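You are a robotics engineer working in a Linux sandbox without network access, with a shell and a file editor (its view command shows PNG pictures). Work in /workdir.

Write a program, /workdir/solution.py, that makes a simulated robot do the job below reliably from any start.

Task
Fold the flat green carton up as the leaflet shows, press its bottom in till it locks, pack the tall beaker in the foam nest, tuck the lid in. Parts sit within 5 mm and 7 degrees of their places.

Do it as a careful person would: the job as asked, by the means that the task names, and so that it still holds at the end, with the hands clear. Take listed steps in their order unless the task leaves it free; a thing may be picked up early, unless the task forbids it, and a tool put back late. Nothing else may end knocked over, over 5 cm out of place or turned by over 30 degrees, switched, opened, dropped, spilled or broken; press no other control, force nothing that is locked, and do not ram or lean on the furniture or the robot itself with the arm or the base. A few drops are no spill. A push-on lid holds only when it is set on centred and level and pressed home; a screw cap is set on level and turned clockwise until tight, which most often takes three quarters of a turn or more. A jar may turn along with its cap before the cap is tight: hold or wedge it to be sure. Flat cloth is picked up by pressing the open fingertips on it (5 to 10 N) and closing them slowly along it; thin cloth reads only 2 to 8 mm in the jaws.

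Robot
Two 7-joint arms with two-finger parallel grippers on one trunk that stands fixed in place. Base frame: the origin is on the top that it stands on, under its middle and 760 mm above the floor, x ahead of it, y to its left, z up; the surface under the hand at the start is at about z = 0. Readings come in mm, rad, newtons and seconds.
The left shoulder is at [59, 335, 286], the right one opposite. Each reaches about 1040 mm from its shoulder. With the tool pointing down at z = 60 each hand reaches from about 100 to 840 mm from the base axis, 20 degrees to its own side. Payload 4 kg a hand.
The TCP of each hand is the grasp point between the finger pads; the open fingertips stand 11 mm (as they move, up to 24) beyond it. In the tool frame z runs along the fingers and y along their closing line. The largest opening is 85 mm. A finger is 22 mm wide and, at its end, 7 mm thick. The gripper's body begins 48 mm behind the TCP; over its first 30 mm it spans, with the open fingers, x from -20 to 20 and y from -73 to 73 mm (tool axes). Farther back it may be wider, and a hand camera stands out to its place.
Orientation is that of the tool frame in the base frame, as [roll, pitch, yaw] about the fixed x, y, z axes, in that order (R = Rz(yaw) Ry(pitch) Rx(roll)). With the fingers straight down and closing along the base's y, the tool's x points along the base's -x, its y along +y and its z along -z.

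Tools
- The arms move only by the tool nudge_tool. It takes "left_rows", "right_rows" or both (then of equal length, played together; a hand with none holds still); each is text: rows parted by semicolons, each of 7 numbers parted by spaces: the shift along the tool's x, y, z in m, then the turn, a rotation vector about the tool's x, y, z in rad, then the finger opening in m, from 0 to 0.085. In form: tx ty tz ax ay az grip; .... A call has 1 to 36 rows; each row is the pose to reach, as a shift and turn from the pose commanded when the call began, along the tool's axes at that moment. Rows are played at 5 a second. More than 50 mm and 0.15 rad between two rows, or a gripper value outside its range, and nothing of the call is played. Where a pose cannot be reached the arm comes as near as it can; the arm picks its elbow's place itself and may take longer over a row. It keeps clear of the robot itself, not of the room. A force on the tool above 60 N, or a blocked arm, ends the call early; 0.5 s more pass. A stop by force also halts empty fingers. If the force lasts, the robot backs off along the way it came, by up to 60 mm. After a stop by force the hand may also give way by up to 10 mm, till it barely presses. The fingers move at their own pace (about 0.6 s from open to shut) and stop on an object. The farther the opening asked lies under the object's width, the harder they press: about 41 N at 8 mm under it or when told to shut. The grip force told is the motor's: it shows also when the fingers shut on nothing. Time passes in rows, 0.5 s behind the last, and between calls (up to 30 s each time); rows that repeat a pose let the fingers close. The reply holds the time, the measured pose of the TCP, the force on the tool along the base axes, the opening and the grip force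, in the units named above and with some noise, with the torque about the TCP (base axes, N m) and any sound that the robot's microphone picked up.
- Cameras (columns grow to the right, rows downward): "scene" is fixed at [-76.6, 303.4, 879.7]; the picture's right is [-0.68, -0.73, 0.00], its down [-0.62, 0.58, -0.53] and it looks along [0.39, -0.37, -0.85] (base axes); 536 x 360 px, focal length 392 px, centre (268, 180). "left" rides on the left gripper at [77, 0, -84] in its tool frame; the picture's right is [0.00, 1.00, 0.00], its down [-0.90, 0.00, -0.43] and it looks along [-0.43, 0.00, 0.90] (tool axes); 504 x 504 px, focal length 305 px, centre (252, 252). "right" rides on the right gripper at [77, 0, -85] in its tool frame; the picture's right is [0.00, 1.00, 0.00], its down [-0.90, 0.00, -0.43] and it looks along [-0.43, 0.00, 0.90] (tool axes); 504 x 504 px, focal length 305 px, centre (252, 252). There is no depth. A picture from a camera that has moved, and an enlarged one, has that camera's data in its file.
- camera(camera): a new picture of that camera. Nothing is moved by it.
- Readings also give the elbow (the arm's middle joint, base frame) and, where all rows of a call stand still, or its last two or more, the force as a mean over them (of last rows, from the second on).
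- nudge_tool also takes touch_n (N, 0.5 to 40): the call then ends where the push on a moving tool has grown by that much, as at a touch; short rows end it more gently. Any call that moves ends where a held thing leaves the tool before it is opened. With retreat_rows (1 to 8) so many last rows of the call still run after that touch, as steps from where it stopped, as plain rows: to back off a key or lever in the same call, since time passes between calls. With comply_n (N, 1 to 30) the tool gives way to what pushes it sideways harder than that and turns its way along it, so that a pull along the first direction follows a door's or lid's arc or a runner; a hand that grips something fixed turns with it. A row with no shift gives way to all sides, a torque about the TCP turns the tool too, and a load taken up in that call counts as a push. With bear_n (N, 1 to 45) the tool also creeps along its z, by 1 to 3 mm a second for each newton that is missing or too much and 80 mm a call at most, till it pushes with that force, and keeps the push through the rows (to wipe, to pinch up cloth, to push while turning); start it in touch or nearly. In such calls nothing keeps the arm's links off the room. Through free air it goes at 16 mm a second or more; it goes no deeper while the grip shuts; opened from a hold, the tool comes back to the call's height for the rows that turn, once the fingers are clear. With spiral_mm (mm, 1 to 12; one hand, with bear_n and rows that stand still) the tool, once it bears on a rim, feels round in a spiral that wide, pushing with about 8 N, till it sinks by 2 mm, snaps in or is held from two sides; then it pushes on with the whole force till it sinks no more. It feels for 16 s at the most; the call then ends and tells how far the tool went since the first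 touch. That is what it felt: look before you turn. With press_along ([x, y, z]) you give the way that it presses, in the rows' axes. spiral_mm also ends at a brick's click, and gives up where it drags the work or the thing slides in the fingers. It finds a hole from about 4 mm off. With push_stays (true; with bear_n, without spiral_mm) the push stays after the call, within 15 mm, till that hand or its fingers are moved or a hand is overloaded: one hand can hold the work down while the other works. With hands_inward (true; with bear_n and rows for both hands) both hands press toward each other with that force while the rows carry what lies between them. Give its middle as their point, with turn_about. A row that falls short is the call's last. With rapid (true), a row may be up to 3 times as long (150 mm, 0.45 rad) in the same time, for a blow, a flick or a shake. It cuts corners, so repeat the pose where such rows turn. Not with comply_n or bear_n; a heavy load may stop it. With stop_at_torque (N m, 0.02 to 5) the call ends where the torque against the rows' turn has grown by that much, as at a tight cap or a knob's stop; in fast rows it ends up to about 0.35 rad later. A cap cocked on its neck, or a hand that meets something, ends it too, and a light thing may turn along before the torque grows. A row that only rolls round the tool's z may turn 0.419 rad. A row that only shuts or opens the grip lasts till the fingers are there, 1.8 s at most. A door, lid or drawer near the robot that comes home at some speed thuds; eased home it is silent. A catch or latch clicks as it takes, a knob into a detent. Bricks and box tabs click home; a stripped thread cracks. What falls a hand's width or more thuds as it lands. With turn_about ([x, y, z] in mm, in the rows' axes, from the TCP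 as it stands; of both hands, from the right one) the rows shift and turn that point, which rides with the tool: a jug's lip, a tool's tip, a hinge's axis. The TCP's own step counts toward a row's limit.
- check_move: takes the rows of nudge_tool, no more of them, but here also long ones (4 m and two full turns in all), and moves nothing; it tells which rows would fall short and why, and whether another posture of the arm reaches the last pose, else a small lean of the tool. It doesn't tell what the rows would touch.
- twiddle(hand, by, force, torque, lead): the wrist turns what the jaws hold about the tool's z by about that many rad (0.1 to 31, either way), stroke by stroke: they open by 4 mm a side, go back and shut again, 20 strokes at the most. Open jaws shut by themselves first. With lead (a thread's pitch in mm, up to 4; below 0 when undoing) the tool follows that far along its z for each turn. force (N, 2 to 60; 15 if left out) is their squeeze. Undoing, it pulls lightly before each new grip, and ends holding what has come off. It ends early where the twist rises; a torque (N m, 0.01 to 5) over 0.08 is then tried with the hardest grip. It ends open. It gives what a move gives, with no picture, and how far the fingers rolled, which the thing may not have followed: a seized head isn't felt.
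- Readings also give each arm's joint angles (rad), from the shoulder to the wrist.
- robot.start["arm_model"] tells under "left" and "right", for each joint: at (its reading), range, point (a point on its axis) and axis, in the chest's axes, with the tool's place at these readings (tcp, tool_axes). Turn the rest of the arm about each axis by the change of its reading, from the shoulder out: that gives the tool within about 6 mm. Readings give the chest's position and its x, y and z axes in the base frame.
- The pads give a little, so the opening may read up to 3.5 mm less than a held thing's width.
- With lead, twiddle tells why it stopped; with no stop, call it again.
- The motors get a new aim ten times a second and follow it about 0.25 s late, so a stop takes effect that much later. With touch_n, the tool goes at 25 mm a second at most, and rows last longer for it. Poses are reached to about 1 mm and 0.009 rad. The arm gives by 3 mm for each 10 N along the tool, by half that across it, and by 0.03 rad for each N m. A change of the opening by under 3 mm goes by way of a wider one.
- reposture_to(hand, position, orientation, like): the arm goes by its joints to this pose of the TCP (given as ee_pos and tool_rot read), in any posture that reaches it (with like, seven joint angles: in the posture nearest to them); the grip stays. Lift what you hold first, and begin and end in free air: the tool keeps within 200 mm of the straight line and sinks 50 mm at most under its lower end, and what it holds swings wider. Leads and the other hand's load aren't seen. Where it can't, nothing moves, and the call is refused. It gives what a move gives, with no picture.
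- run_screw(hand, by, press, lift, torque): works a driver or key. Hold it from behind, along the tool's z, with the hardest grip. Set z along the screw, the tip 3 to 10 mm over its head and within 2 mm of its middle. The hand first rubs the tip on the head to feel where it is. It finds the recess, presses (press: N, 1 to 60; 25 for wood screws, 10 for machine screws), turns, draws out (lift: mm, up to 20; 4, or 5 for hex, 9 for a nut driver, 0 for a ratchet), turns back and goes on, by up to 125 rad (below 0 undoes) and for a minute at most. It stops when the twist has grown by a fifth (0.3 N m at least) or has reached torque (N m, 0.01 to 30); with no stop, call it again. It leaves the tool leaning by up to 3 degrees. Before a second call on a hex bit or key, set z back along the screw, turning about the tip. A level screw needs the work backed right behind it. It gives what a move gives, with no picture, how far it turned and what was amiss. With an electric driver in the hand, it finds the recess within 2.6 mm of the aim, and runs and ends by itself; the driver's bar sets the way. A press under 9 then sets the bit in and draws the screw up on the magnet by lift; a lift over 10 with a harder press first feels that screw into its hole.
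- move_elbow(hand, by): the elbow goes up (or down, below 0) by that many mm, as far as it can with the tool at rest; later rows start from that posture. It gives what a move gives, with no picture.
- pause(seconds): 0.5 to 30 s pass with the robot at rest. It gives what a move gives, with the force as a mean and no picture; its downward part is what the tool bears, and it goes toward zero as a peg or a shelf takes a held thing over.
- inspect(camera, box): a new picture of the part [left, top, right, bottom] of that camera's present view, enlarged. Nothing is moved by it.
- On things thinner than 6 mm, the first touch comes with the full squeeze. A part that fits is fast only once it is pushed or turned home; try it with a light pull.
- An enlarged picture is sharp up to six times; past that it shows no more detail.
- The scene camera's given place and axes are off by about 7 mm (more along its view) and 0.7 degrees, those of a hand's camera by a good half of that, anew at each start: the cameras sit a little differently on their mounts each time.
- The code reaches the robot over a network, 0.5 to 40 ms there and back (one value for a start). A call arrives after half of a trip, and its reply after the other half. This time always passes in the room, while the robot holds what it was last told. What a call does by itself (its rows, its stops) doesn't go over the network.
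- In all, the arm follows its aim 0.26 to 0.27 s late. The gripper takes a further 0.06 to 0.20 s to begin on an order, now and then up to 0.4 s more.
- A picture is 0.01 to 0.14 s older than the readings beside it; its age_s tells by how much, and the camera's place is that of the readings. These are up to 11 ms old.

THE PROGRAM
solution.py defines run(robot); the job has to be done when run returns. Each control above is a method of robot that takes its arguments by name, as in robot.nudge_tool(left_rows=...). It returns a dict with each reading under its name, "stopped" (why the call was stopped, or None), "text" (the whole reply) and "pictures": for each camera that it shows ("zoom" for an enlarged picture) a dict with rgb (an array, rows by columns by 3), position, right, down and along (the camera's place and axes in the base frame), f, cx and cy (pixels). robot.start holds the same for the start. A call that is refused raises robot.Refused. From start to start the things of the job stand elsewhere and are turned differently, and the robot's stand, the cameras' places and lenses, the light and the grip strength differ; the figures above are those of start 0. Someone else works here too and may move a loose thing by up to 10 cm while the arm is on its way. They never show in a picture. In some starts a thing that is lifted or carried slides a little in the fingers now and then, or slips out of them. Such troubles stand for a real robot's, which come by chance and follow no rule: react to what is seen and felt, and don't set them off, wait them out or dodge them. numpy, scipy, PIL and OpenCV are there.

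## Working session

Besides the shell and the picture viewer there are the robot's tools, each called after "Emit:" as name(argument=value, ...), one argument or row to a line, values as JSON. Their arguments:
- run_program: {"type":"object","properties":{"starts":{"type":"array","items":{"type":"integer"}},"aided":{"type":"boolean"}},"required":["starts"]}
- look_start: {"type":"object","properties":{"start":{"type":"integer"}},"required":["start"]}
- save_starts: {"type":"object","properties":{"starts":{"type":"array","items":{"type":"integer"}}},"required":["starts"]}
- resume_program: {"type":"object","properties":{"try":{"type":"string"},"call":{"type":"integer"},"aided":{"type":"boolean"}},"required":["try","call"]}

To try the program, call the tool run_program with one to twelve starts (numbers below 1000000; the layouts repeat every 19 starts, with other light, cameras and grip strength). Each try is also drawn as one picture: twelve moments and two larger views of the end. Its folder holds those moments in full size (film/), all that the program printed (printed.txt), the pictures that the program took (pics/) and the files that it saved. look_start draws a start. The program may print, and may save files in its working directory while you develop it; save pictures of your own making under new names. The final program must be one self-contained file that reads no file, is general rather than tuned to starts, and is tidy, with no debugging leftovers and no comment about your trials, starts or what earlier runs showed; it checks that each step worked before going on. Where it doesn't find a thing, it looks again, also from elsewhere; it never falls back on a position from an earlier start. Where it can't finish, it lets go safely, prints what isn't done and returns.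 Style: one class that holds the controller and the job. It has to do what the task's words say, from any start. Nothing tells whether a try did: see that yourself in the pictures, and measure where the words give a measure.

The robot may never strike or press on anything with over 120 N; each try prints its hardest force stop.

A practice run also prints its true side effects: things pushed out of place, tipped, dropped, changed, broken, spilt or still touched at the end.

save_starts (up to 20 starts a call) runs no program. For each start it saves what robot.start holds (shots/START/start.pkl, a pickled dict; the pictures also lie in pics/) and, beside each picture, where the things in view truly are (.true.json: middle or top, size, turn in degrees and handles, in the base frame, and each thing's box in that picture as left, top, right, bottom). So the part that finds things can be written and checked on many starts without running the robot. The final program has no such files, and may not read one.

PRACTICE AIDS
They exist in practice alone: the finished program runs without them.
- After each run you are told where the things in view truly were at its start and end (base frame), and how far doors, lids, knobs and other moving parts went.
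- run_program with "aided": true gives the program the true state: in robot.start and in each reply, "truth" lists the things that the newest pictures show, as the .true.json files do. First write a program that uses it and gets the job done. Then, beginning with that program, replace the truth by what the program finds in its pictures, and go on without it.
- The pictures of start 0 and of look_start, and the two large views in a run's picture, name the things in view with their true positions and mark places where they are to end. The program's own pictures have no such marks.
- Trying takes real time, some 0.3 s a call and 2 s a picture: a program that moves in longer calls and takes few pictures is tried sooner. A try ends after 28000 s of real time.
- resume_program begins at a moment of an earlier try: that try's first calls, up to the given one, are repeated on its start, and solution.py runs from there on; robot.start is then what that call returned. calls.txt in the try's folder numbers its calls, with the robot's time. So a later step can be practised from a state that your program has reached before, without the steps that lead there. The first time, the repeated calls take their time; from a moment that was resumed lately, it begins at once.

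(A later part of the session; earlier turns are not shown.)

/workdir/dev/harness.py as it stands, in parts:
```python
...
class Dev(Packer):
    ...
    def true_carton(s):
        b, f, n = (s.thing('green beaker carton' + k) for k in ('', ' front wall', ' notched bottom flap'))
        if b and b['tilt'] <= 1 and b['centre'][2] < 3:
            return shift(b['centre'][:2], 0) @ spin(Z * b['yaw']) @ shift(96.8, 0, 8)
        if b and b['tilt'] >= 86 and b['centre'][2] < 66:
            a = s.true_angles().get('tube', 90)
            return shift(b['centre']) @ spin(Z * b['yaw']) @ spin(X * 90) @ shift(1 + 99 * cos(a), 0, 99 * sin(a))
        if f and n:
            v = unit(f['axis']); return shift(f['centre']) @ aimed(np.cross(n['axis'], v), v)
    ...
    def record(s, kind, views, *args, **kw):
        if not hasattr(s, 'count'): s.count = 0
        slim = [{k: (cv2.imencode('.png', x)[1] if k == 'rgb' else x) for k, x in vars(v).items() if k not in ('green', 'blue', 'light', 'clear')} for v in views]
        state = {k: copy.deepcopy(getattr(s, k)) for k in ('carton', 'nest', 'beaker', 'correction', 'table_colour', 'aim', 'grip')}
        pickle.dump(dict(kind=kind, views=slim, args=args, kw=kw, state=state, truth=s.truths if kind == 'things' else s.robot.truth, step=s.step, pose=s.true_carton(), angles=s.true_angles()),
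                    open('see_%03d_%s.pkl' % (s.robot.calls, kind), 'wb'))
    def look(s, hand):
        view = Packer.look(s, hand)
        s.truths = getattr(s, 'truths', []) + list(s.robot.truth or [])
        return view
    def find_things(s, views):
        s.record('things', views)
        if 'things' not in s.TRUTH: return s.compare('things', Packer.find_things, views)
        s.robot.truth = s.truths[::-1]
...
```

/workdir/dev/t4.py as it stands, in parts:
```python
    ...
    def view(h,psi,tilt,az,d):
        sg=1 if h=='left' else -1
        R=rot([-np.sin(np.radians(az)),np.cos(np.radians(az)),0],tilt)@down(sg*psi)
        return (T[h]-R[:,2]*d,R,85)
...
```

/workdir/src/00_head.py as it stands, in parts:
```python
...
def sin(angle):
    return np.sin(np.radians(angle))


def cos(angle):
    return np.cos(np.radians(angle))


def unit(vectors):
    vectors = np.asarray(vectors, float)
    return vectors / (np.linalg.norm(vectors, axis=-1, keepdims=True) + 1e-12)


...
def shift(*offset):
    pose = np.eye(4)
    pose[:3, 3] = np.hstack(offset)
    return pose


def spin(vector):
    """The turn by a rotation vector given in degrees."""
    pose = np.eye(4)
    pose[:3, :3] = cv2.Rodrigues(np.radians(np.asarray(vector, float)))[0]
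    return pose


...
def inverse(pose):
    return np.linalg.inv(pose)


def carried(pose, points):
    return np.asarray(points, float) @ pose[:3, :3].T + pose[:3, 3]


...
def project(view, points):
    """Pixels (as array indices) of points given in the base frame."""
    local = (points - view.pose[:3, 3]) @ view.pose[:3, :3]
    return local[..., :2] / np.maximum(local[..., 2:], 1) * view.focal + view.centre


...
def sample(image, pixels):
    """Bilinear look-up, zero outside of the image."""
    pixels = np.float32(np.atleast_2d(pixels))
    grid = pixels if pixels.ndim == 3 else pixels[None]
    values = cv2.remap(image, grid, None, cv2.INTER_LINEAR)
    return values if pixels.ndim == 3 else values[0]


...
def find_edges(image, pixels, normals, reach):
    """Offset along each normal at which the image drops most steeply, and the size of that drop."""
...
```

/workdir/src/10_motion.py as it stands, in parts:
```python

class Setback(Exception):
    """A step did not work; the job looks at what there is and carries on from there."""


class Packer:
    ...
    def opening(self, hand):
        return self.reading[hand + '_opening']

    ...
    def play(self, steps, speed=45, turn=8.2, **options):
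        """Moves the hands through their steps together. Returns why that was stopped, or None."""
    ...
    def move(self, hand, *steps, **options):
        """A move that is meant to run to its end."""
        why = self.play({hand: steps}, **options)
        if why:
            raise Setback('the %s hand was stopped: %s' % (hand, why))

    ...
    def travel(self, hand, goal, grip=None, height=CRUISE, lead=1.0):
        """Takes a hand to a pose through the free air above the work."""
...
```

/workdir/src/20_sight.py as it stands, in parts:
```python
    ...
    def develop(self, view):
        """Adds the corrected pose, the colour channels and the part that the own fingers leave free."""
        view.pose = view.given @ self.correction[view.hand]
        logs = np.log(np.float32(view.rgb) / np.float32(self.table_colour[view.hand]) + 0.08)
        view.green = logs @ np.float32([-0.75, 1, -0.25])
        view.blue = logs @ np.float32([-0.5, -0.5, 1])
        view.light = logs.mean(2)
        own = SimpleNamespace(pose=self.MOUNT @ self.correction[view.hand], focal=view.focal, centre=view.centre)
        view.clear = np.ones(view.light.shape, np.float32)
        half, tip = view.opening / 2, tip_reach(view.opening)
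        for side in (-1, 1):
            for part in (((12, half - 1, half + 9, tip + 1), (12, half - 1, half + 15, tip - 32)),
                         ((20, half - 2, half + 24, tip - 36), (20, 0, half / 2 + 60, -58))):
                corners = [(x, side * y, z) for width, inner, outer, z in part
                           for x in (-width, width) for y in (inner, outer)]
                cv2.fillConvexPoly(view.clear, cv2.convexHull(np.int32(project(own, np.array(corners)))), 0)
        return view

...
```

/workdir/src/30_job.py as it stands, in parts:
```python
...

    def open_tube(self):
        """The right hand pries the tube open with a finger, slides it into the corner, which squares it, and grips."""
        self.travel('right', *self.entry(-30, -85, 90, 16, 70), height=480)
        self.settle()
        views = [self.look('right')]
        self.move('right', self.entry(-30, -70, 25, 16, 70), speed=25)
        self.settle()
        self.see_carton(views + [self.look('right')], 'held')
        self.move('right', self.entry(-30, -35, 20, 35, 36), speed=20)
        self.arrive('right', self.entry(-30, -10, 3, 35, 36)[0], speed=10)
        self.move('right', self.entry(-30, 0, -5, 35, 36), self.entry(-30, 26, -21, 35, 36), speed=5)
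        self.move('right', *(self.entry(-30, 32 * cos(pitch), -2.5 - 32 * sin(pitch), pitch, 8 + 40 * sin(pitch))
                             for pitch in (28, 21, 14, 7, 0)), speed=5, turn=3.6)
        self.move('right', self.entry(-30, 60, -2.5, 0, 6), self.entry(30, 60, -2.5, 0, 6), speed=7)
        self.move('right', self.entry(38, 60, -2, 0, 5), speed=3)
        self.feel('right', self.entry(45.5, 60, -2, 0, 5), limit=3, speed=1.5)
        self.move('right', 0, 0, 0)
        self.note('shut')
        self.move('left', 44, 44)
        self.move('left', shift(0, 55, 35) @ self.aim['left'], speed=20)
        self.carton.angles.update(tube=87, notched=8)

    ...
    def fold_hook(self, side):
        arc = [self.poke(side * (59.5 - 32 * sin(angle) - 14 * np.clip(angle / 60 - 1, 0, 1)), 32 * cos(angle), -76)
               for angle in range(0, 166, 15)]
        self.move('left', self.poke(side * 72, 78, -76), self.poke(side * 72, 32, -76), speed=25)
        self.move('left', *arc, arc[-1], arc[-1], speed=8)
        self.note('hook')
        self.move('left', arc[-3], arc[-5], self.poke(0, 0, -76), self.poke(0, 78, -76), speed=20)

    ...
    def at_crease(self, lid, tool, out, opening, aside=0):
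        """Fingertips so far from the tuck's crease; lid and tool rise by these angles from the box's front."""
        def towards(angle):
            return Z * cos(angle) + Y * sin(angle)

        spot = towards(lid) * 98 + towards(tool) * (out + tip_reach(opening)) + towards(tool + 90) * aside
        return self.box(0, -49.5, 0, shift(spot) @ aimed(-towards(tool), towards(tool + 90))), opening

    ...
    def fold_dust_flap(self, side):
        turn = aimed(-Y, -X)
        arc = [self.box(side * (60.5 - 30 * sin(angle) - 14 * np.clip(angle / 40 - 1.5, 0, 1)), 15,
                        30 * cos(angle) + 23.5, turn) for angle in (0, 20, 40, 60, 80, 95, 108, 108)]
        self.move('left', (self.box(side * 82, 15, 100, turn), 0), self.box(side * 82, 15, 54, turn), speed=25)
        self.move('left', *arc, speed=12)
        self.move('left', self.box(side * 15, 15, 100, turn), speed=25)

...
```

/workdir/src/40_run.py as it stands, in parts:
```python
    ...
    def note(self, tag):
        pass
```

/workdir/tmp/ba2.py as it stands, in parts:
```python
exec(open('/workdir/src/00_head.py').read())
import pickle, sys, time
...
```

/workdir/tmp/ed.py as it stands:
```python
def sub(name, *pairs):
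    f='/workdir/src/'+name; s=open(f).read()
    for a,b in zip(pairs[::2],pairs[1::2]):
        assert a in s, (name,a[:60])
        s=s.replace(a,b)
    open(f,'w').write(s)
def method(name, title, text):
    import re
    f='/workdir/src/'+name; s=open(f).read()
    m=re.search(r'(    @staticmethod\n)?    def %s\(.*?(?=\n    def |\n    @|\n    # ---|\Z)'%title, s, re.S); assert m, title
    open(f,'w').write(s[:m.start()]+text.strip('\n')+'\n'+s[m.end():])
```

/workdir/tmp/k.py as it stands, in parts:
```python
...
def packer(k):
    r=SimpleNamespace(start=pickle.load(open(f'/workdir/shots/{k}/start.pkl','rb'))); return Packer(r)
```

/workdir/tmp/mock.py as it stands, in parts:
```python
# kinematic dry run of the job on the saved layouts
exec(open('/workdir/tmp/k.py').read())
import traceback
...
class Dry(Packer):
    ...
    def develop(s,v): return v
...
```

```bash
cd /workdir
python3 - <<'E'
import sys; sys.path.insert(0,'/workdir/tmp')
from ed import *
method('30_job.py','squeeze_tuck','''
    def squeeze_tuck(self):
        """Brings the lid upright and rolls the bent tuck flat against it, so that it stays folded beyond square."""
        def claw(lid, down, opening, middle=8.5):
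            return self.at_crease(lid, lid, -down, opening, -middle)

        lid = 90 - self.carton.angles['lid']
        self.travel('left', *claw(lid, -35, 42))
        self.move('left', claw(lid, 10, 42), speed=12)
        self.move('left', 30, *(claw(angle, 10, 30) for angle in np.linspace(lid, 89.5, 5)), speed=10)
        self.note('upright')
        for step in ((10, 23), (10, 16), (21, 16), (24, 11, 5), (26, 5, 2), (26, 0, 1), (26, 0, 1)):
            self.play({'left': [claw(89.5, *step)] * 3}, speed=3)
            self.note('%s/%.1f' % (step, self.opening('left')))
        self.move('left', claw(90, 26, 20, 6), claw(94, 24, 50, 14), claw(100, 18, 50, 14), claw(100, -40, 50, 14), speed=12)
        self.note('out')
''')
E
cat tmp/k.py; ls runs/03[256]_start*/see_* | sed -E 's/.*_([a-z]+)\.pkl/\1/' | sort | uniq -c; ls runs/030_* -d; ls runs/031_*/see*
```

```text
import pickle, glob, json, sys, time
exec(''.join(open(f).read() for f in sorted(glob.glob('/workdir/src/[0-8]*.py'))))
from PIL import Image
np.set_printoptions(precision=1, suppress=True, linewidth=200)
def truths(k):
    allt={}
    for f in glob.glob(f'/workdir/shots/{k}/pics/*.true.json'):
        t=json.load(open(f)); t=t if isinstance(t,list) else t.get('things',t)
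        for x in t: allt[x['name']]=x
    return allt
def packer(k):
    r=SimpleNamespace(start=pickle.load(open(f'/workdir/shots/{k}/start.pkl','rb'))); return Packer(r)
     13 beaker
    102 carton
     15 nest
      9 things
runs/030_start18
runs/030_start3
runs/030_start4
runs/031_start0/see_017_things.pkl
runs/031_start4/see_017_things.pkl
runs/031_start5/see_019_things.pkl
```

```bash
cd /workdir; cat >> tmp/k.py <<'E'
def load(f):
    d=pickle.load(open(f,'rb')); k=int(f.split('start')[1].split('/')[0]); p=packer(k%19)
    vars(p).update(d['state']); views=[]
    for v in d['views']:
        v=SimpleNamespace(**v); v.rgb=cv2.imdecode(v.rgb,1); views.append(p.develop(v))
    return p,views,d
def thing(d,name): return next((t for t in (d['truth'] or [])[::-1] if t['name']==name),None)
def sheet(ims,cols,name='/workdir/tmp/a.png',size=None):
    ims=[cv2.resize(i,(size,size),interpolation=cv2.INTER_AREA) if size else i for i in ims]; ims+= [ims[0]*0]*(-len(ims)%cols)
    Image.fromarray(np.vstack([np.hstack(ims[i:i+cols]) for i in range(0,len(ims),cols)])).save(name)
def bright(v): return np.uint8(np.clip((v.rgb/255.)**.75*275,0,255))
E
python3 - <<'E'
exec(open('/workdir/tmp/k.py').read())
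ims=[]
for f in sorted(glob.glob('runs/036_start5/see_*.pkl'))[1:]:
    p,vs,d=load(f)
    if ims and d['kind']!='carton' and (d['kw'] or {}): continue
    for v in vs:
        im=bright(v); cv2.putText(im,f[-14:-4],(5,25),0,.9,(255,255,0),2); ims.append(im)
print(len(ims)); sheet(ims[1:21],5,size=300)
E
```

```text
21
```

View /workdir/tmp/a.png

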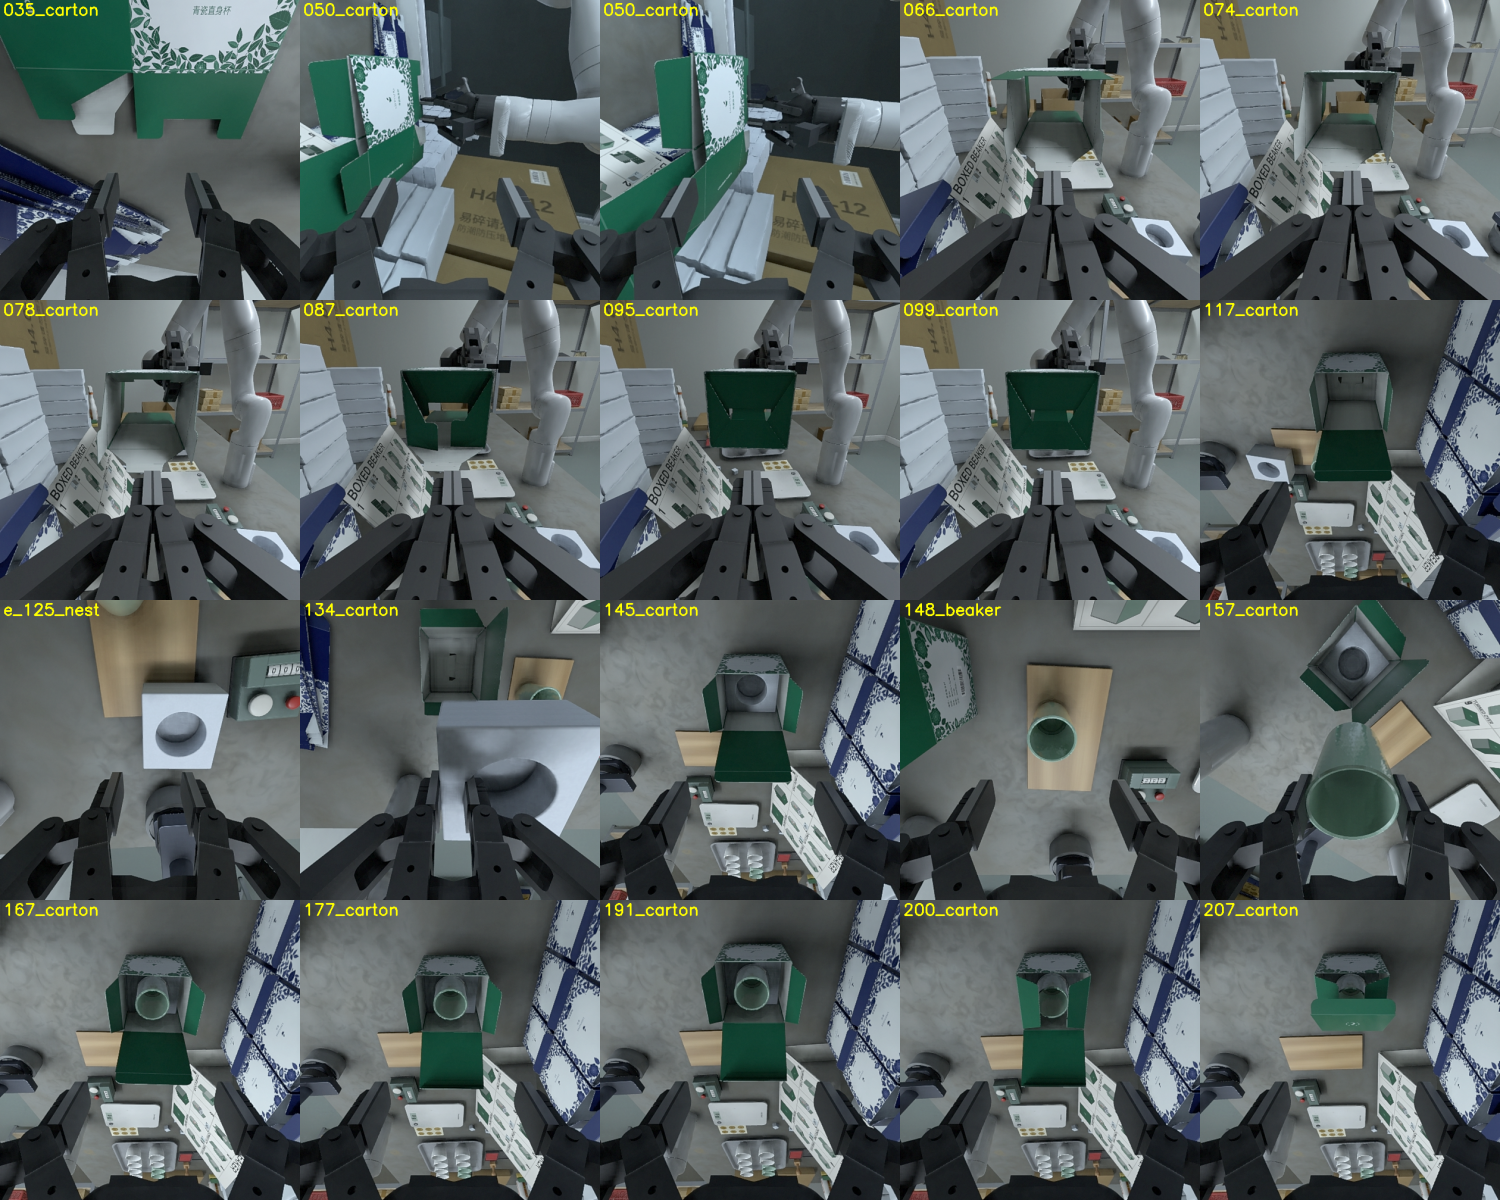

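```bash
cd /workdir
cat > src/25_fit.py <<'E'

    # ------------------------------------------------------------------ models and their fit to pictures

    def carton_faces(self, pose, angles):
        """Each face is a pose, an outline and how green its outside and its inside are."""
        walls = [pose]
        for before, turn, after in ((54.5, 180 - angles['tube'], 49.5), (49.5, angles['tube'], 54.5),
                                    (54.5, 180 - angles['tube'], 49.5)):
            walls.append(walls[-1] @ shift(before * X) @ spin(Y * turn) @ shift(after * X))
        faces = [(wall, SHAPES['side' if k % 2 else 'front'], (1 if k else 0.5, 0)) for k, wall in enumerate(walls)]
        faces += [(wall @ shift(-60 * Y) @ spin(X * angles[name]), SHAPES[name], (1, 0))
                  for wall, name in zip(walls, ('notched', 'hook1', 'tongue', 'hook2'))]
        faces += [(wall @ shift(60 * Y) @ spin(-X * angles[name]), SHAPES[name], (1, 1))
                  for wall, name in zip(walls[1:], ('dust1', 'lid', 'dust2'))]
        return faces + [(faces[-2][0] @ shift(98 * Y) @ spin(-X * angles['tuck']), SHAPES['tuck'], (1, 1))]

    @staticmethod
    def render(view, faces, step=1):
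        """For every so many pixels which face shows there (or -1) and its colour."""
        size = len(view.rgb) // step
        camera, centre = inverse(view.pose), (view.centre + 0.5) / step - 0.5
        across, down = np.float32((np.arange(size) - centre[:, None]) * step / view.focal)
        nearest, shade, label = np.zeros((size, size), np.float32), np.zeros((size, size), np.float32), np.full((size, size), -1)
        for k, (pose, outline, colours) in enumerate(faces):
            local = camera @ pose
            corners = carried(local, outline)
            corners = corners[corners[:, 2] > 20]
            if len(corners) < 3:
                continue
            pixels = corners[:, :2] / corners[:, 2:] * view.focal / step + centre
            (left, top), (right, bottom) = np.clip(np.int32([pixels.min(0), pixels.max(0) + 2]), 0, size)
            if left == right or top == bottom:
                continue
            part = np.s_[top:bottom, left:right]
            mask = cv2.fillPoly(np.zeros(label[part].shape, np.uint8), [np.int32((pixels - [left, top]) * 16)], 1, shift=4)
            plane = local[:3, 2] / (local[:3, 2] @ local[:3, 3] + 1e-6)
            nearness = mask * (plane[0] * across[left:right] + plane[1] * down[top:bottom, None] + plane[2])
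            front = nearness > nearest[part]
            nearest[part][front], label[part][front] = nearness[front], k
            shade[part][front] = colours[int(local[:3, 2] @ local[:3, 3] > 0)]
        return label, shade

    def agreement(self, views, faces, kind):
        """How many pixels that the faces colour have the colour of this kind of thing, less those that have not."""
        return sum(((self.render(view, faces, 3)[1] > 0.7) * view.evidence[kind]).sum() for view in views)

    def climb(self, views, model, x, steps, kind):
        """Changes one parameter of a model at a time, in ever smaller steps, while it agrees better."""
        best = self.agreement(views, model(x), kind)
        for scale in (1, 1, 0.5, 0.5, 0.25):
            for change in np.diag(steps * scale)[steps > 0]:
                for sign in (1, -1):
                    for _ in range(4):
                        score = self.agreement(views, model(x + sign * change), kind)
                        if score <= best:
                            break
                        best, x = score, x + sign * change
        return best, x

    def edge_errors(self, view, faces, nudged, kind, reach):
        """At the edges where the faces change colour: how far off they are, how clear, and how nudges move them."""
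        def outlines(faces, along=0):
            return project(view, np.vstack([carried(pose, np.roll(shape, along, 0)) for pose, shape, _ in faces]))

        label, shade = self.render(view, faces)
        owner = np.concatenate([np.full(len(shape), k) for k, (_, shape, _) in enumerate(faces)])
        pixels, before, after = (outlines(faces, along) for along in (0, 1, -1))
        normals = unit(after - before)[:, ::-1] * [1, -1]
        sides = np.clip(np.int32(np.rint(pixels + normals * np.reshape([-2.5, 2.5], (2, 1, 1)))), 0, len(label) - 1)
        labels, shades = (image[sides[..., 1], sides[..., 0]] for image in (label, shade))
        kept = (((labels == owner).sum(0) == 1) & (abs(shades[0] - shades[1]) > 0.7)
                & ((unit(after - pixels) * unit(pixels - before)).sum(1) > 0.9)
                & (sample(cv2.erode(view.clear, np.ones((7, 7)), borderValue=0), pixels)[...] > 0.99))
        if not kept.any():
            return np.zeros(0), np.zeros(0), np.zeros((0, len(nudged)))
        normals = (normals * (shades[0] - shades[1])[:, None])[kept]
        offsets, drops = find_edges(view.contrast[kind], pixels[kept], normals, reach)
        moves = [((outlines(other) - pixels)[kept] * normals).sum(1) for other in nudged]
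        return offsets, np.clip(2 * drops - 1, 0, 1), np.transpose(moves)

    def fit(self, views, model, x, spread, kind, reaches=(9, 9, 6, 4, 3, 2, 2)):
        """Moves a model's edges onto those in the pictures; spread tells how far each parameter may be off.

        Returns the parameters and the share of the edges that were found where the model has them."""
        prior, free = x, np.diag(spread)[spread > 0]
        for reach in reaches:
            nudged = [model(x + 0.01 * change) for change in free]
            parts = [self.edge_errors(view, model(x), nudged, kind, reach) for view in views]
            offsets, clarity, moves = (np.concatenate(part) for part in zip(*parts))
            moves, drift, step = 100 * moves, (x - prior)[spread > 0] / spread[spread > 0], np.zeros(len(free))
            for width in (reach, reach / 2, reach / 3, reach / 3):
                weights = clarity / (1 + ((offsets - moves @ step) / width) ** 2) ** 2 / (1.5 + reach / 3) ** 2
                step = np.linalg.solve(moves.T * weights @ moves + np.eye(len(free)), moves.T @ (weights * offsets) - drift)
            x = x + step @ free
        return x, (clarity * (abs(offsets - moves @ step) < 1.3)).sum() / (len(offsets) + 5)
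E
python3 - <<'E'
import sys; sys.path.insert(0,'/workdir/tmp')
from ed import *
sub('00_head.py', "class Setback(Exception):", '''def outline(*corners):
    """A flat polygon's points, at most 5 mm apart."""
    corners = np.array([(x, y, 0) for x, y in corners], float)
    return np.vstack([np.linspace(a, b, int(np.linalg.norm(b - a) / 5) + 1, endpoint=False)
                      for a, b in zip(corners, np.roll(corners, -1, 0))])


def mirrored(*corners):
    """The outline of which these corners are the right half."""
    return outline(*corners, *((-x, y) for x, y in corners[::-1]))


SHAPES = {
    'front': mirrored((54.5, -60), (54.5, 60)),
    'side': mirrored((49.5, -60), (49.5, 60)),
    'notched': mirrored((53, 0), (53, -64), (27, -64), (27, -41)),
    'hook1': outline((-48.5, 0), (48.5, 0), (48.5, -48), (10.5, -48), (10.5, -30)),
    'tongue': mirrored((53, 0), (25, -48), (25, -64)),
    'dust1': outline((-48.5, 0), (48.5, 0), (30.5, 41), (-43.5, 41)),
    'lid': mirrored((53.5, 0), (53.5, 98)),
    'tuck': mirrored((52.5, 0), (52.5, 10), (45, 18))}
SHAPES.update(hook2=SHAPES['hook1'] * [-1, 1, 1], dust2=SHAPES['dust1'] * [-1, 1, 1])


class Setback(Exception):''')
sub('20_sight.py', "        view.light = logs.mean(2)\n", """        view.light = logs.mean(2)
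        colours = np.exp(logs)
        view.contrast = {'carton': colours @ np.float32([-0.75, 1, -0.25]) / 0.09}
""", "        return view\n\n    @staticmethod\n    def triangulate", """        evidence = {'carton': (view.green - 0.33) / 0.1}
        view.evidence = {kind: cv2.resize(np.clip(image, -1, 1) * view.clear, None, fx=1 / 3, fy=1 / 3,
                                          interpolation=cv2.INTER_AREA) for kind, image in evidence.items()}
        return view

    @staticmethod
    def triangulate""")
E
sed -i "s/'light', 'clear')} for v in views/'light', 'clear', 'contrast', 'evidence')} for v in views/" dev/harness.py
cat >> tmp/k.py <<'E'
def overlay(p,v,faces,zoom=1,col=(255,0,255)):
    im=cv2.resize(bright(v),None,fx=zoom,fy=zoom,interpolation=cv2.INTER_CUBIC); label,_=p.render(v,faces)
    for k,(pose,shape,_) in enumerate(faces):
        near=cv2.dilate(np.uint8(label==k),np.ones((3,3)))
        for q in project(v,carried(pose,shape)):
            if (q>0).all() and (q<503).all() and near[int(q[1]+.5),int(q[0]+.5)]: cv2.circle(im,tuple(np.int32((q+.5)*zoom-.5)),1,col,-1)
    return im
E
python3 - <<'E'
exec(open('/workdir/tmp/k.py').read())
p,vs,d=load(sorted(glob.glob('runs/036_start5/see_*things.pkl'))[0])
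t=thing(d,'green beaker carton'); pose=shift(t['centre'][:2],0)@spin(Z*t['yaw'])@shift(96.8,0,8)
ang=dict(tube=4,notched=0,hook1=0,hook2=0,tongue=0,dust1=0,dust2=0,lid=0,tuck=0)
model=lambda x: p.carton_faces(shift(x[:3])@pose@spin(Z*x[3]),ang|dict(tube=x[4]))
t0=time.time(); x,s=p.fit(vs,model,np.array([0,0,0,0,4.]),np.array([5,5,1,3,.5]),'carton'); print(x,s,time.time()-t0)
t0=time.time(); print(p.agreement(vs,model(x),'carton'),time.time()-t0)
P=shift(x[:3])@pose@spin(Z*x[3]); S=3
g=np.stack(np.meshgrid(np.arange(-170,70,1/S),np.arange(190,-135,-1/S),-3.,indexing='xy'),-1)[:,:,0]
ims=[sample(bright(v),project(v,carried(P,g))) for v in vs[0:8:2]]
im=np.uint8(np.median(ims,0)).copy()
for pose_,shape,_ in model(x):
    for q in carried(inverse(P)@pose_,shape): cv2.circle(im,(int((q[0]+170)*S),int((190-q[1])*S)),1,(255,0,255),-1)
Image.fromarray(im).save('/workdir/tmp/a.png')
E
```

```text
Traceback (most recent call last):
  File "<stdin>", line 3, in <module>
  File "/workdir/tmp/ed.py", line 4, in sub
    assert a in s, (name,a[:60])
           ^^^^^^
AssertionError: ('00_head.py', 'class Setback(Exception):')
Traceback (most recent call last):
  File "<stdin>", line 6, in <module>
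  File "<string>", line 622, in fit
  File "<stdin>", line 5, in <lambda>
  File "<string>", line 545, in carton_faces
NameError: name 'SHAPES' is not defined
```

View /workdir/tmp/a.png

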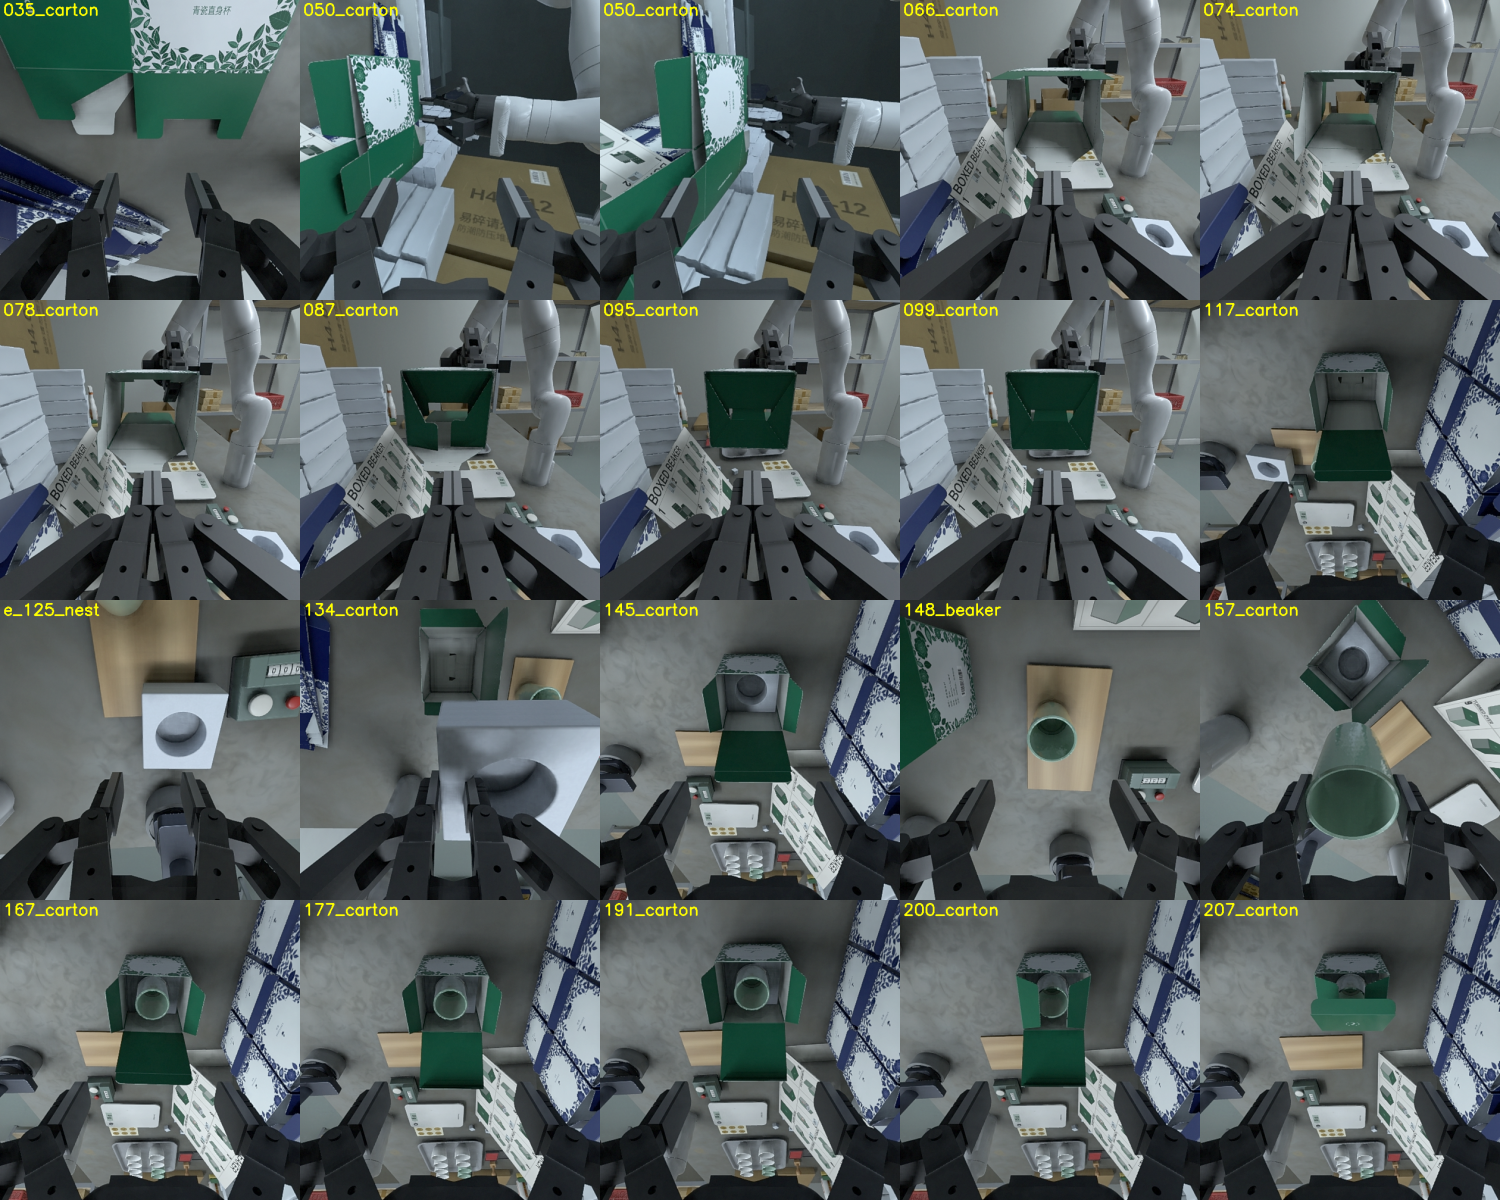

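```bash
cd /workdir; head -5 src/10_motion.py | cut -c1-60; cat >> src/00_head.py <<'E'


def outline(*corners):
    """A flat polygon's points, at most 5 mm apart."""
    corners = np.array([(x, y, 0) for x, y in corners], float)
    return np.vstack([np.linspace(a, b, int(np.linalg.norm(b - a) / 5) + 1, endpoint=False)
                      for a, b in zip(corners, np.roll(corners, -1, 0))])


def mirrored(*corners):
    """The outline of which these corners are the right half."""
    return outline(*corners, *((-x, y) for x, y in corners[::-1]))


SHAPES = {
    'front': mirrored((54.5, -60), (54.5, 60)),
    'side': mirrored((49.5, -60), (49.5, 60)),
    'notched': mirrored((53, 0), (53, -64), (27, -64), (27, -41)),
    'hook1': outline((-48.5, 0), (48.5, 0), (48.5, -48), (10.5, -48), (10.5, -30)),
    'tongue': mirrored((53, 0), (25, -48), (25, -64)),
    'dust1': outline((-48.5, 0), (48.5, 0), (30.5, 41), (-43.5, 41)),
    'lid': mirrored((53.5, 0), (53.5, 98)),
    'tuck': mirrored((52.5, 0), (52.5, 10), (45, 18))}
SHAPES.update(hook2=SHAPES['hook1'] * [-1, 1, 1], dust2=SHAPES['dust1'] * [-1, 1, 1])
E
python3 - <<'E'
import sys; sys.path.insert(0,'/workdir/tmp')
from ed import *
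sub('20_sight.py', "        view.light = logs.mean(2)\n", """        view.light = logs.mean(2)
        colours = np.exp(logs)
        view.contrast = {'carton': colours @ np.float32([-0.75, 1, -0.25]) / 0.09}
""", "        return view\n\n    @staticmethod\n    def triangulate", """        evidence = {'carton': (view.green - 0.33) / 0.1}
        view.evidence = {kind: cv2.resize(np.clip(image, -1, 1) * view.clear, None, fx=1 / 3, fy=1 / 3,
                                          interpolation=cv2.INTER_AREA) for kind, image in evidence.items()}
        return view

    @staticmethod
    def triangulate""")
E
cat > tmp/flat.py <<'E'
exec(open('/workdir/tmp/k.py').read())
p,vs,d=load(sorted(glob.glob('runs/036_start5/see_*things.pkl'))[0])
t=thing(d,'green beaker carton'); pose=shift(t['centre'][:2],0)@spin(Z*t['yaw'])@shift(96.8,0,8)
ang=dict(tube=4,notched=0,hook1=0,hook2=0,tongue=0,dust1=0,dust2=0,lid=0,tuck=0)
model=lambda x: p.carton_faces(shift(x[:3])@pose@spin(Z*x[3]),ang|dict(tube=x[4]))
t0=time.time(); x,s=p.fit(vs,model,np.array([0,0,0,0,4.]),np.array([5,5,1,3,.5]),'carton'); print(x,s,time.time()-t0)
t0=time.time(); print(p.agreement(vs,model(x),'carton'),time.time()-t0)
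P=shift(x[:3])@pose@spin(Z*x[3]); S=3
g=np.stack(np.meshgrid(np.arange(-170,70,1/S),np.arange(190,-135,-1/S),-3.,indexing='xy'),-1)[:,:,0]
ims=[sample(bright(v),project(v,carried(P,g))) for v in vs[0:8:2]]
im=np.uint8(np.median(ims,0)).copy()
for pose_,shape,_ in model(x):
    for q in carried(inverse(P)@pose_,shape): cv2.circle(im,(int((q[0]+170)*S),int((190-q[1])*S)),1,(255,0,255),-1)
Image.fromarray(im).save('/workdir/tmp/b.png')
E
python3 tmp/flat.py
```

```text
class Setback(Exception):
    """A step did not work; the job looks at what there is a

[-1.3 -1.5 -0.1  0.2  3.9] 0.7864514629660999 0.18747568130493164
6483.626 0.005478382110595703
```

View /workdir/tmp/b.png

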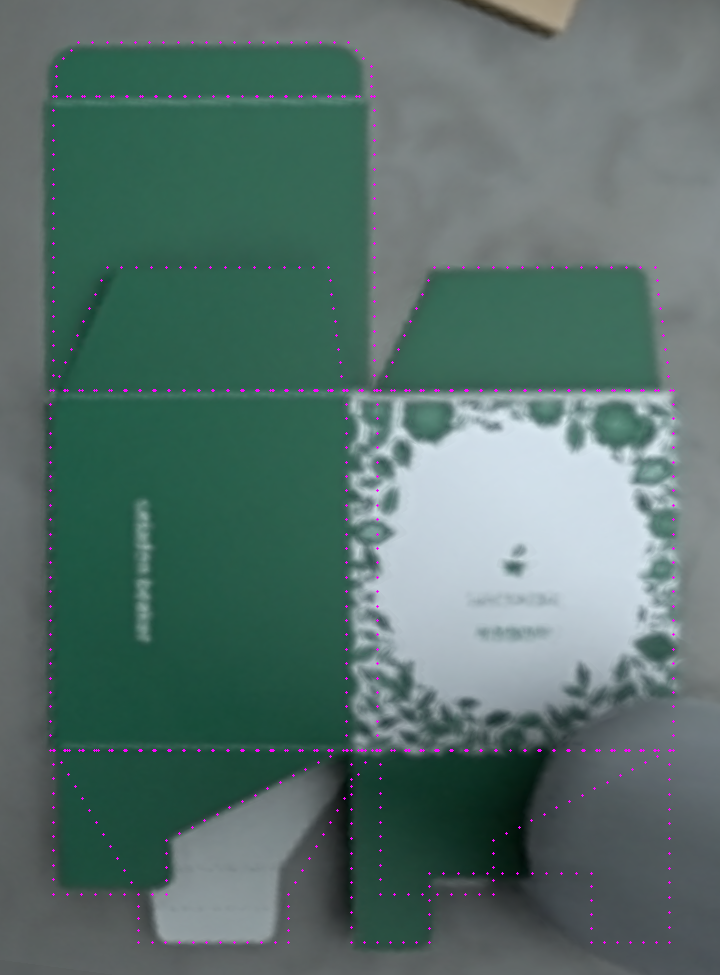

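```bash
cd /workdir; cat > tmp/dims.py <<'E'
exec(open('/workdir/tmp/k.py').read())
D0=dict(A=54.5,B=49.5,H=60,nw=53,ni=27,nl=64,nb=41,nt=53,hf=48.5,hb=48.5,hbt=48.5,hl=48,hs=10.5,hr=30,tb=53,tw=25,tr=48,tt=25,tl=64,df=48.5,db=48.5,dbt=30.5,dft=43.5,dl=41,lw=53.5,ll=98,kw=52.5,kl=18)
def polys(D):
    d=SimpleNamespace(**D); m=lambda *c: list(c)+[(-x,y) for x,y in c[::-1]]
    return dict(front=m((d.A,-d.H),(d.A,d.H)),side=m((d.B,-d.H),(d.B,d.H)),notched=m((d.nw,0),(d.nt,-d.nl),(d.ni,-d.nl),(d.ni,-d.nb)),
      hook1=[(-d.hf,0),(d.hb,0),(d.hbt,-d.hl),(d.hs,-d.hl),(d.hs,-d.hr)],tongue=m((d.tb,0),(d.tw,-d.tr),(d.tt,-d.tl)),
      dust1=[(-d.df,0),(d.db,0),(d.dbt,d.dl),(-d.dft,d.dl)],lid=m((d.lw,0),(d.lw,d.ll)),tuck=m((d.kw,0),(d.kw,d.kl-8),(d.kw-7.5,d.kl)))
P0=polys(D0)
def shapes(D):
    out={}
    for k,c in polys(D).items():
        c=np.c_[c,np.zeros(len(c))]; c0=np.array(P0[k]); n=(np.linalg.norm(np.roll(c0,-1,0)-c0,axis=1)/5).astype(int)+1
        out[k]=np.vstack([np.linspace(a,b,j,endpoint=False) for a,b,j in zip(c,np.roll(c,-1,0),n)])
    out['hook2']=out['hook1']*[-1,1,1]; out['dust2']=out['dust1']*[-1,1,1]; return out
def faces(pose,a,D,S):
    w=[pose]
    for b,t,c in ((D['A'],180-a['tube'],D['B']),(D['B'],a['tube'],D['A']),(D['A'],180-a['tube'],D['B'])): w.append(w[-1]@shift(b*X)@spin(Y*t)@shift(c*X))
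    f=[(x,S['side' if k%2 else 'front'],(1 if k else .5,0)) for k,x in enumerate(w)]
    f+=[(x@shift(-D['H']*Y)@spin(X*a[n]),S[n],(1,0)) for x,n in zip(w,('notched','hook1','tongue','hook2'))]
    f+=[(x@shift(D['H']*Y)@spin(-X*a[n]),S[n],(1,1)) for x,n in zip(w[1:],('dust1','lid','dust2'))]
    return f+[(f[-2][0]@shift(D['ll']*Y)@spin(-X*a['tuck']),S['tuck'],(1,1))]
items=[]
for f in sorted(glob.glob('runs/03[56]_start*/see_*.pkl')+glob.glob('runs/032_start*/see_*things.pkl')):
    if 'nest' in f or 'beaker' in f: continue
    p,vs,d=load(f); pose=d['pose']; a=dict(tube=4,notched=0,hook1=0,hook2=0,tongue=0,dust1=0,dust2=0,lid=0,tuck=0)
    if d['kind']=='things':
        t=thing(d,'green beaker carton')
        if not t: continue
        pose=shift(t['centre'][:2],0)@spin(Z*t['yaw'])@shift(96.8,0,8); mode='lying'
    else: mode=d['args'][0]; a.update(p.carton.angles); a.update(d['angles'])
    if pose is None or (mode=='standing' and ('035' in f or pose[2,1]<.99)) or (mode=='held' and d['step']!='open_tube' and a['hook1']<50): continue
    sp={'lying':[3,3,1,.3,.3,1]+[.3]+[.5]*8,'held':[3,3,3,1,1,1]+[1]+[2]*8,'standing':[3,.5,3,.3,1,.3]+[.5]+[1.5]*8}[mode]
    items.append(SimpleNamespace(f=f,p=p,vs=vs,pose=pose,a=a,sp=np.array(sp),x=np.zeros(15),mode=mode))
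D=dict(D0); names=list(D0)
for it in range(4):
    S=shapes(D); alt=[(D|{n:D[n]+.01}) for n in names]; alt=[(e,shapes(e)) for e in alt]; Hs=np.eye(len(names))/2**2; g=np.array([(D0[n]-D[n])/4 for n in names]); 
    for i in items:
        mk=lambda x,D=D,S=S: faces(i.pose@shift(x[:3])@spin(x[3:6]),{k:v+e for (k,v),e in zip(i.a.items(),x[6:])},D,S)
        if it==0: i.x,i.s=i.p.fit(i.vs,mk,i.x,i.sp,'carton',(6,4,3))
        nud=[mk(i.x+.01*c) for c in np.diag(i.sp)]+[mk(i.x,*e) for e in alt]
        o,c,m=(np.concatenate(q) for q in zip(*[i.p.edge_errors(v,mk(i.x),nud,'carton',3) for v in i.vs])); m=m*100
        w=c/(1+(o/1.5)**2)**2/2.; H=m.T*w@m; b=m.T@(w*o); H[:15,:15]+=np.eye(15); b[:15]-=i.x/i.sp
        i.K=np.linalg.solve(H[:15,:15],np.c_[H[:15,15:],b[:15]]); Hs+=H[15:,15:]-H[15:,:15]@i.K[:,:-1]; g+=b[15:]-H[15:,:15]@i.K[:,-1]; i.s=(c*(abs(o)<1.3)).mean(); i.r=np.median(abs(o))
    st=np.linalg.solve(Hs,g); D={n:D[n]+e for n,e in zip(names,st)}
    for i in items: i.x=i.x+(i.K[:,-1]-i.K[:,:-1]@st)*i.sp
print({n:round(float(v),1) for n,v in D.items()})
for m in ('lying','held','standing'):
    xs=np.array([i.x for i in items if i.mode==m]); print(m,len(xs),'mean',xs.mean(0),'sd',xs.std(0)[:7],'support',np.round([f([i.s for i in items if i.mode==m]) for f in (np.mean,np.min)],2).tolist(),'res',np.median([i.r for i in items if i.mode==m]).round(2))
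E
time python3 tmp/dims.py
```

```text
{'A': 53.9, 'B': 49.0, 'H': 60.0, 'nw': 53.5, 'ni': 27.2, 'nl': 65.1, 'nb': 41.7, 'nt': 53.0, 'hf': 44.4, 'hb': 47.3, 'hbt': 46.8, 'hl': 46.5, 'hs': 9.5, 'hr': 28.9, 'tb': 52.3, 'tw': 26.2, 'tr': 48.9, 'tt': 24.7, 'tl': 63.9, 'df': 45.5, 'db': 46.3, 'dbt': 27.2, 'dft': 40.7, 'dl': 40.6, 'lw': 54.0, 'll': 99.7, 'kw': 52.9, 'kl': 16.8}
lying 19 mean [ 0.5 -0.   0.1 -0.1  0.  -0.1 -0.  -0.1  0.   0.1  0.  -0.  -0.  -0.   0. ] sd [0.5 0.8 0.5 0.1 0.1 0.4 0.1] support [0.97, 0.88] res 0.12
held 21 mean [ 0.4  1.5 -0.2 -0.2  0.  -0.1  0.  -0.  -0.4  0.1 -0.  -0.4 -0.2 -0.2 -0.4] sd [0.3 1.2 0.7 0.4 0.3 0.2 0.3] support [0.8500000238418579, 0.5699999928474426] res 0.42
standing 23 mean [-1.   0.4 -0.7  0.2  0.1 -0.  -0.  -0.   0.   0.   0.  -1.  -0.6 -0.4  0.2] sd [0.5 0.1 0.6 0.1 0.2 0.1 0.1] support [0.8700000047683716, 0.5799999833106995] res 0.21
real	0m12.781s
user	0m16.621s
sys	0m1.176s
```

```bash
cd /workdir
python3 - <<'E'
import sys,re; sys.path.insert(0,'/workdir/tmp')
from ed import *
f='/workdir/src/00_head.py'; s=open(f).read(); a=s.index("SHAPES = {"); b=s.index("SHAPES.update")
s=s[:a]+'''SHAPES = {
    'front': mirrored((54, -60), (54, 60)),
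    'side': mirrored((49, -60), (49, 60)),
    'notched': mirrored((53.5, 0), (53, -65), (27.2, -65), (27.2, -41.7)),
    'hook1': outline((-44.4, 0), (47.3, 0), (46.8, -46.5), (9.5, -46.5), (9.5, -29)),
    'tongue': mirrored((52.3, 0), (26.2, -49), (24.7, -64)),
    'dust1': outline((-45.5, 0), (46.3, 0), (27.2, 40.6), (-40.7, 40.6)),
    'lid': mirrored((54, 0), (54, 98.5)),
    'tuck': mirrored((53, 0), (53, 10), (45.5, 18))}
'''+s[b:]; open(f,'w').write(s)
sub('25_fit.py', """((54.5, 180 - angles['tube'], 49.5), (49.5, angles['tube'], 54.5),
                                    (54.5, 180 - angles['tube'], 49.5)):""", "((54, 180 - angles['tube'], 49), (49, angles['tube'], 54), (54, 180 - angles['tube'], 49)):", "shift(98 * Y)", "shift(98.5 * Y)")
sub('30_job.py', "49.5", "49", "59.5 - 32", "59 - 32", "60.5 - 30", "60 - 30")
f='/workdir/dev/harness.py'; s=open(f).read(); s=s.replace("shift(1 + 99 * cos(a), 0, 99 * sin(a))","shift(98 * cos(a), 0, 98.3 * sin(a))").replace("shift(96.8, 0, 8)","shift(97.3, 0, 8)"); open(f,'w').write(s)
E
python3 - <<'E'
exec(open('/workdir/tmp/k.py').read())
rows=[]
for f in ('runs/036_start5/see_*things.pkl','runs/036_start1/see_*things.pkl','runs/032_start4/see_*things.pkl'):
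    p,vs,d=load(glob.glob(f)[0]); v=vs[5]
    ch=lambda a,lo,hi: cv2.applyColorMap(np.uint8(np.clip((cv2.GaussianBlur(a,(0,0),1)-lo)/(hi-lo),0,1)*255),cv2.COLORMAP_TURBO)[...,::-1]
    rows+=[bright(v),ch(v.green,-.1,.4),ch(v.blue,-.2,.3),ch(v.light,-1,1.5)]
sheet(rows,4,size=330)
E
```

```text
(no output)
```

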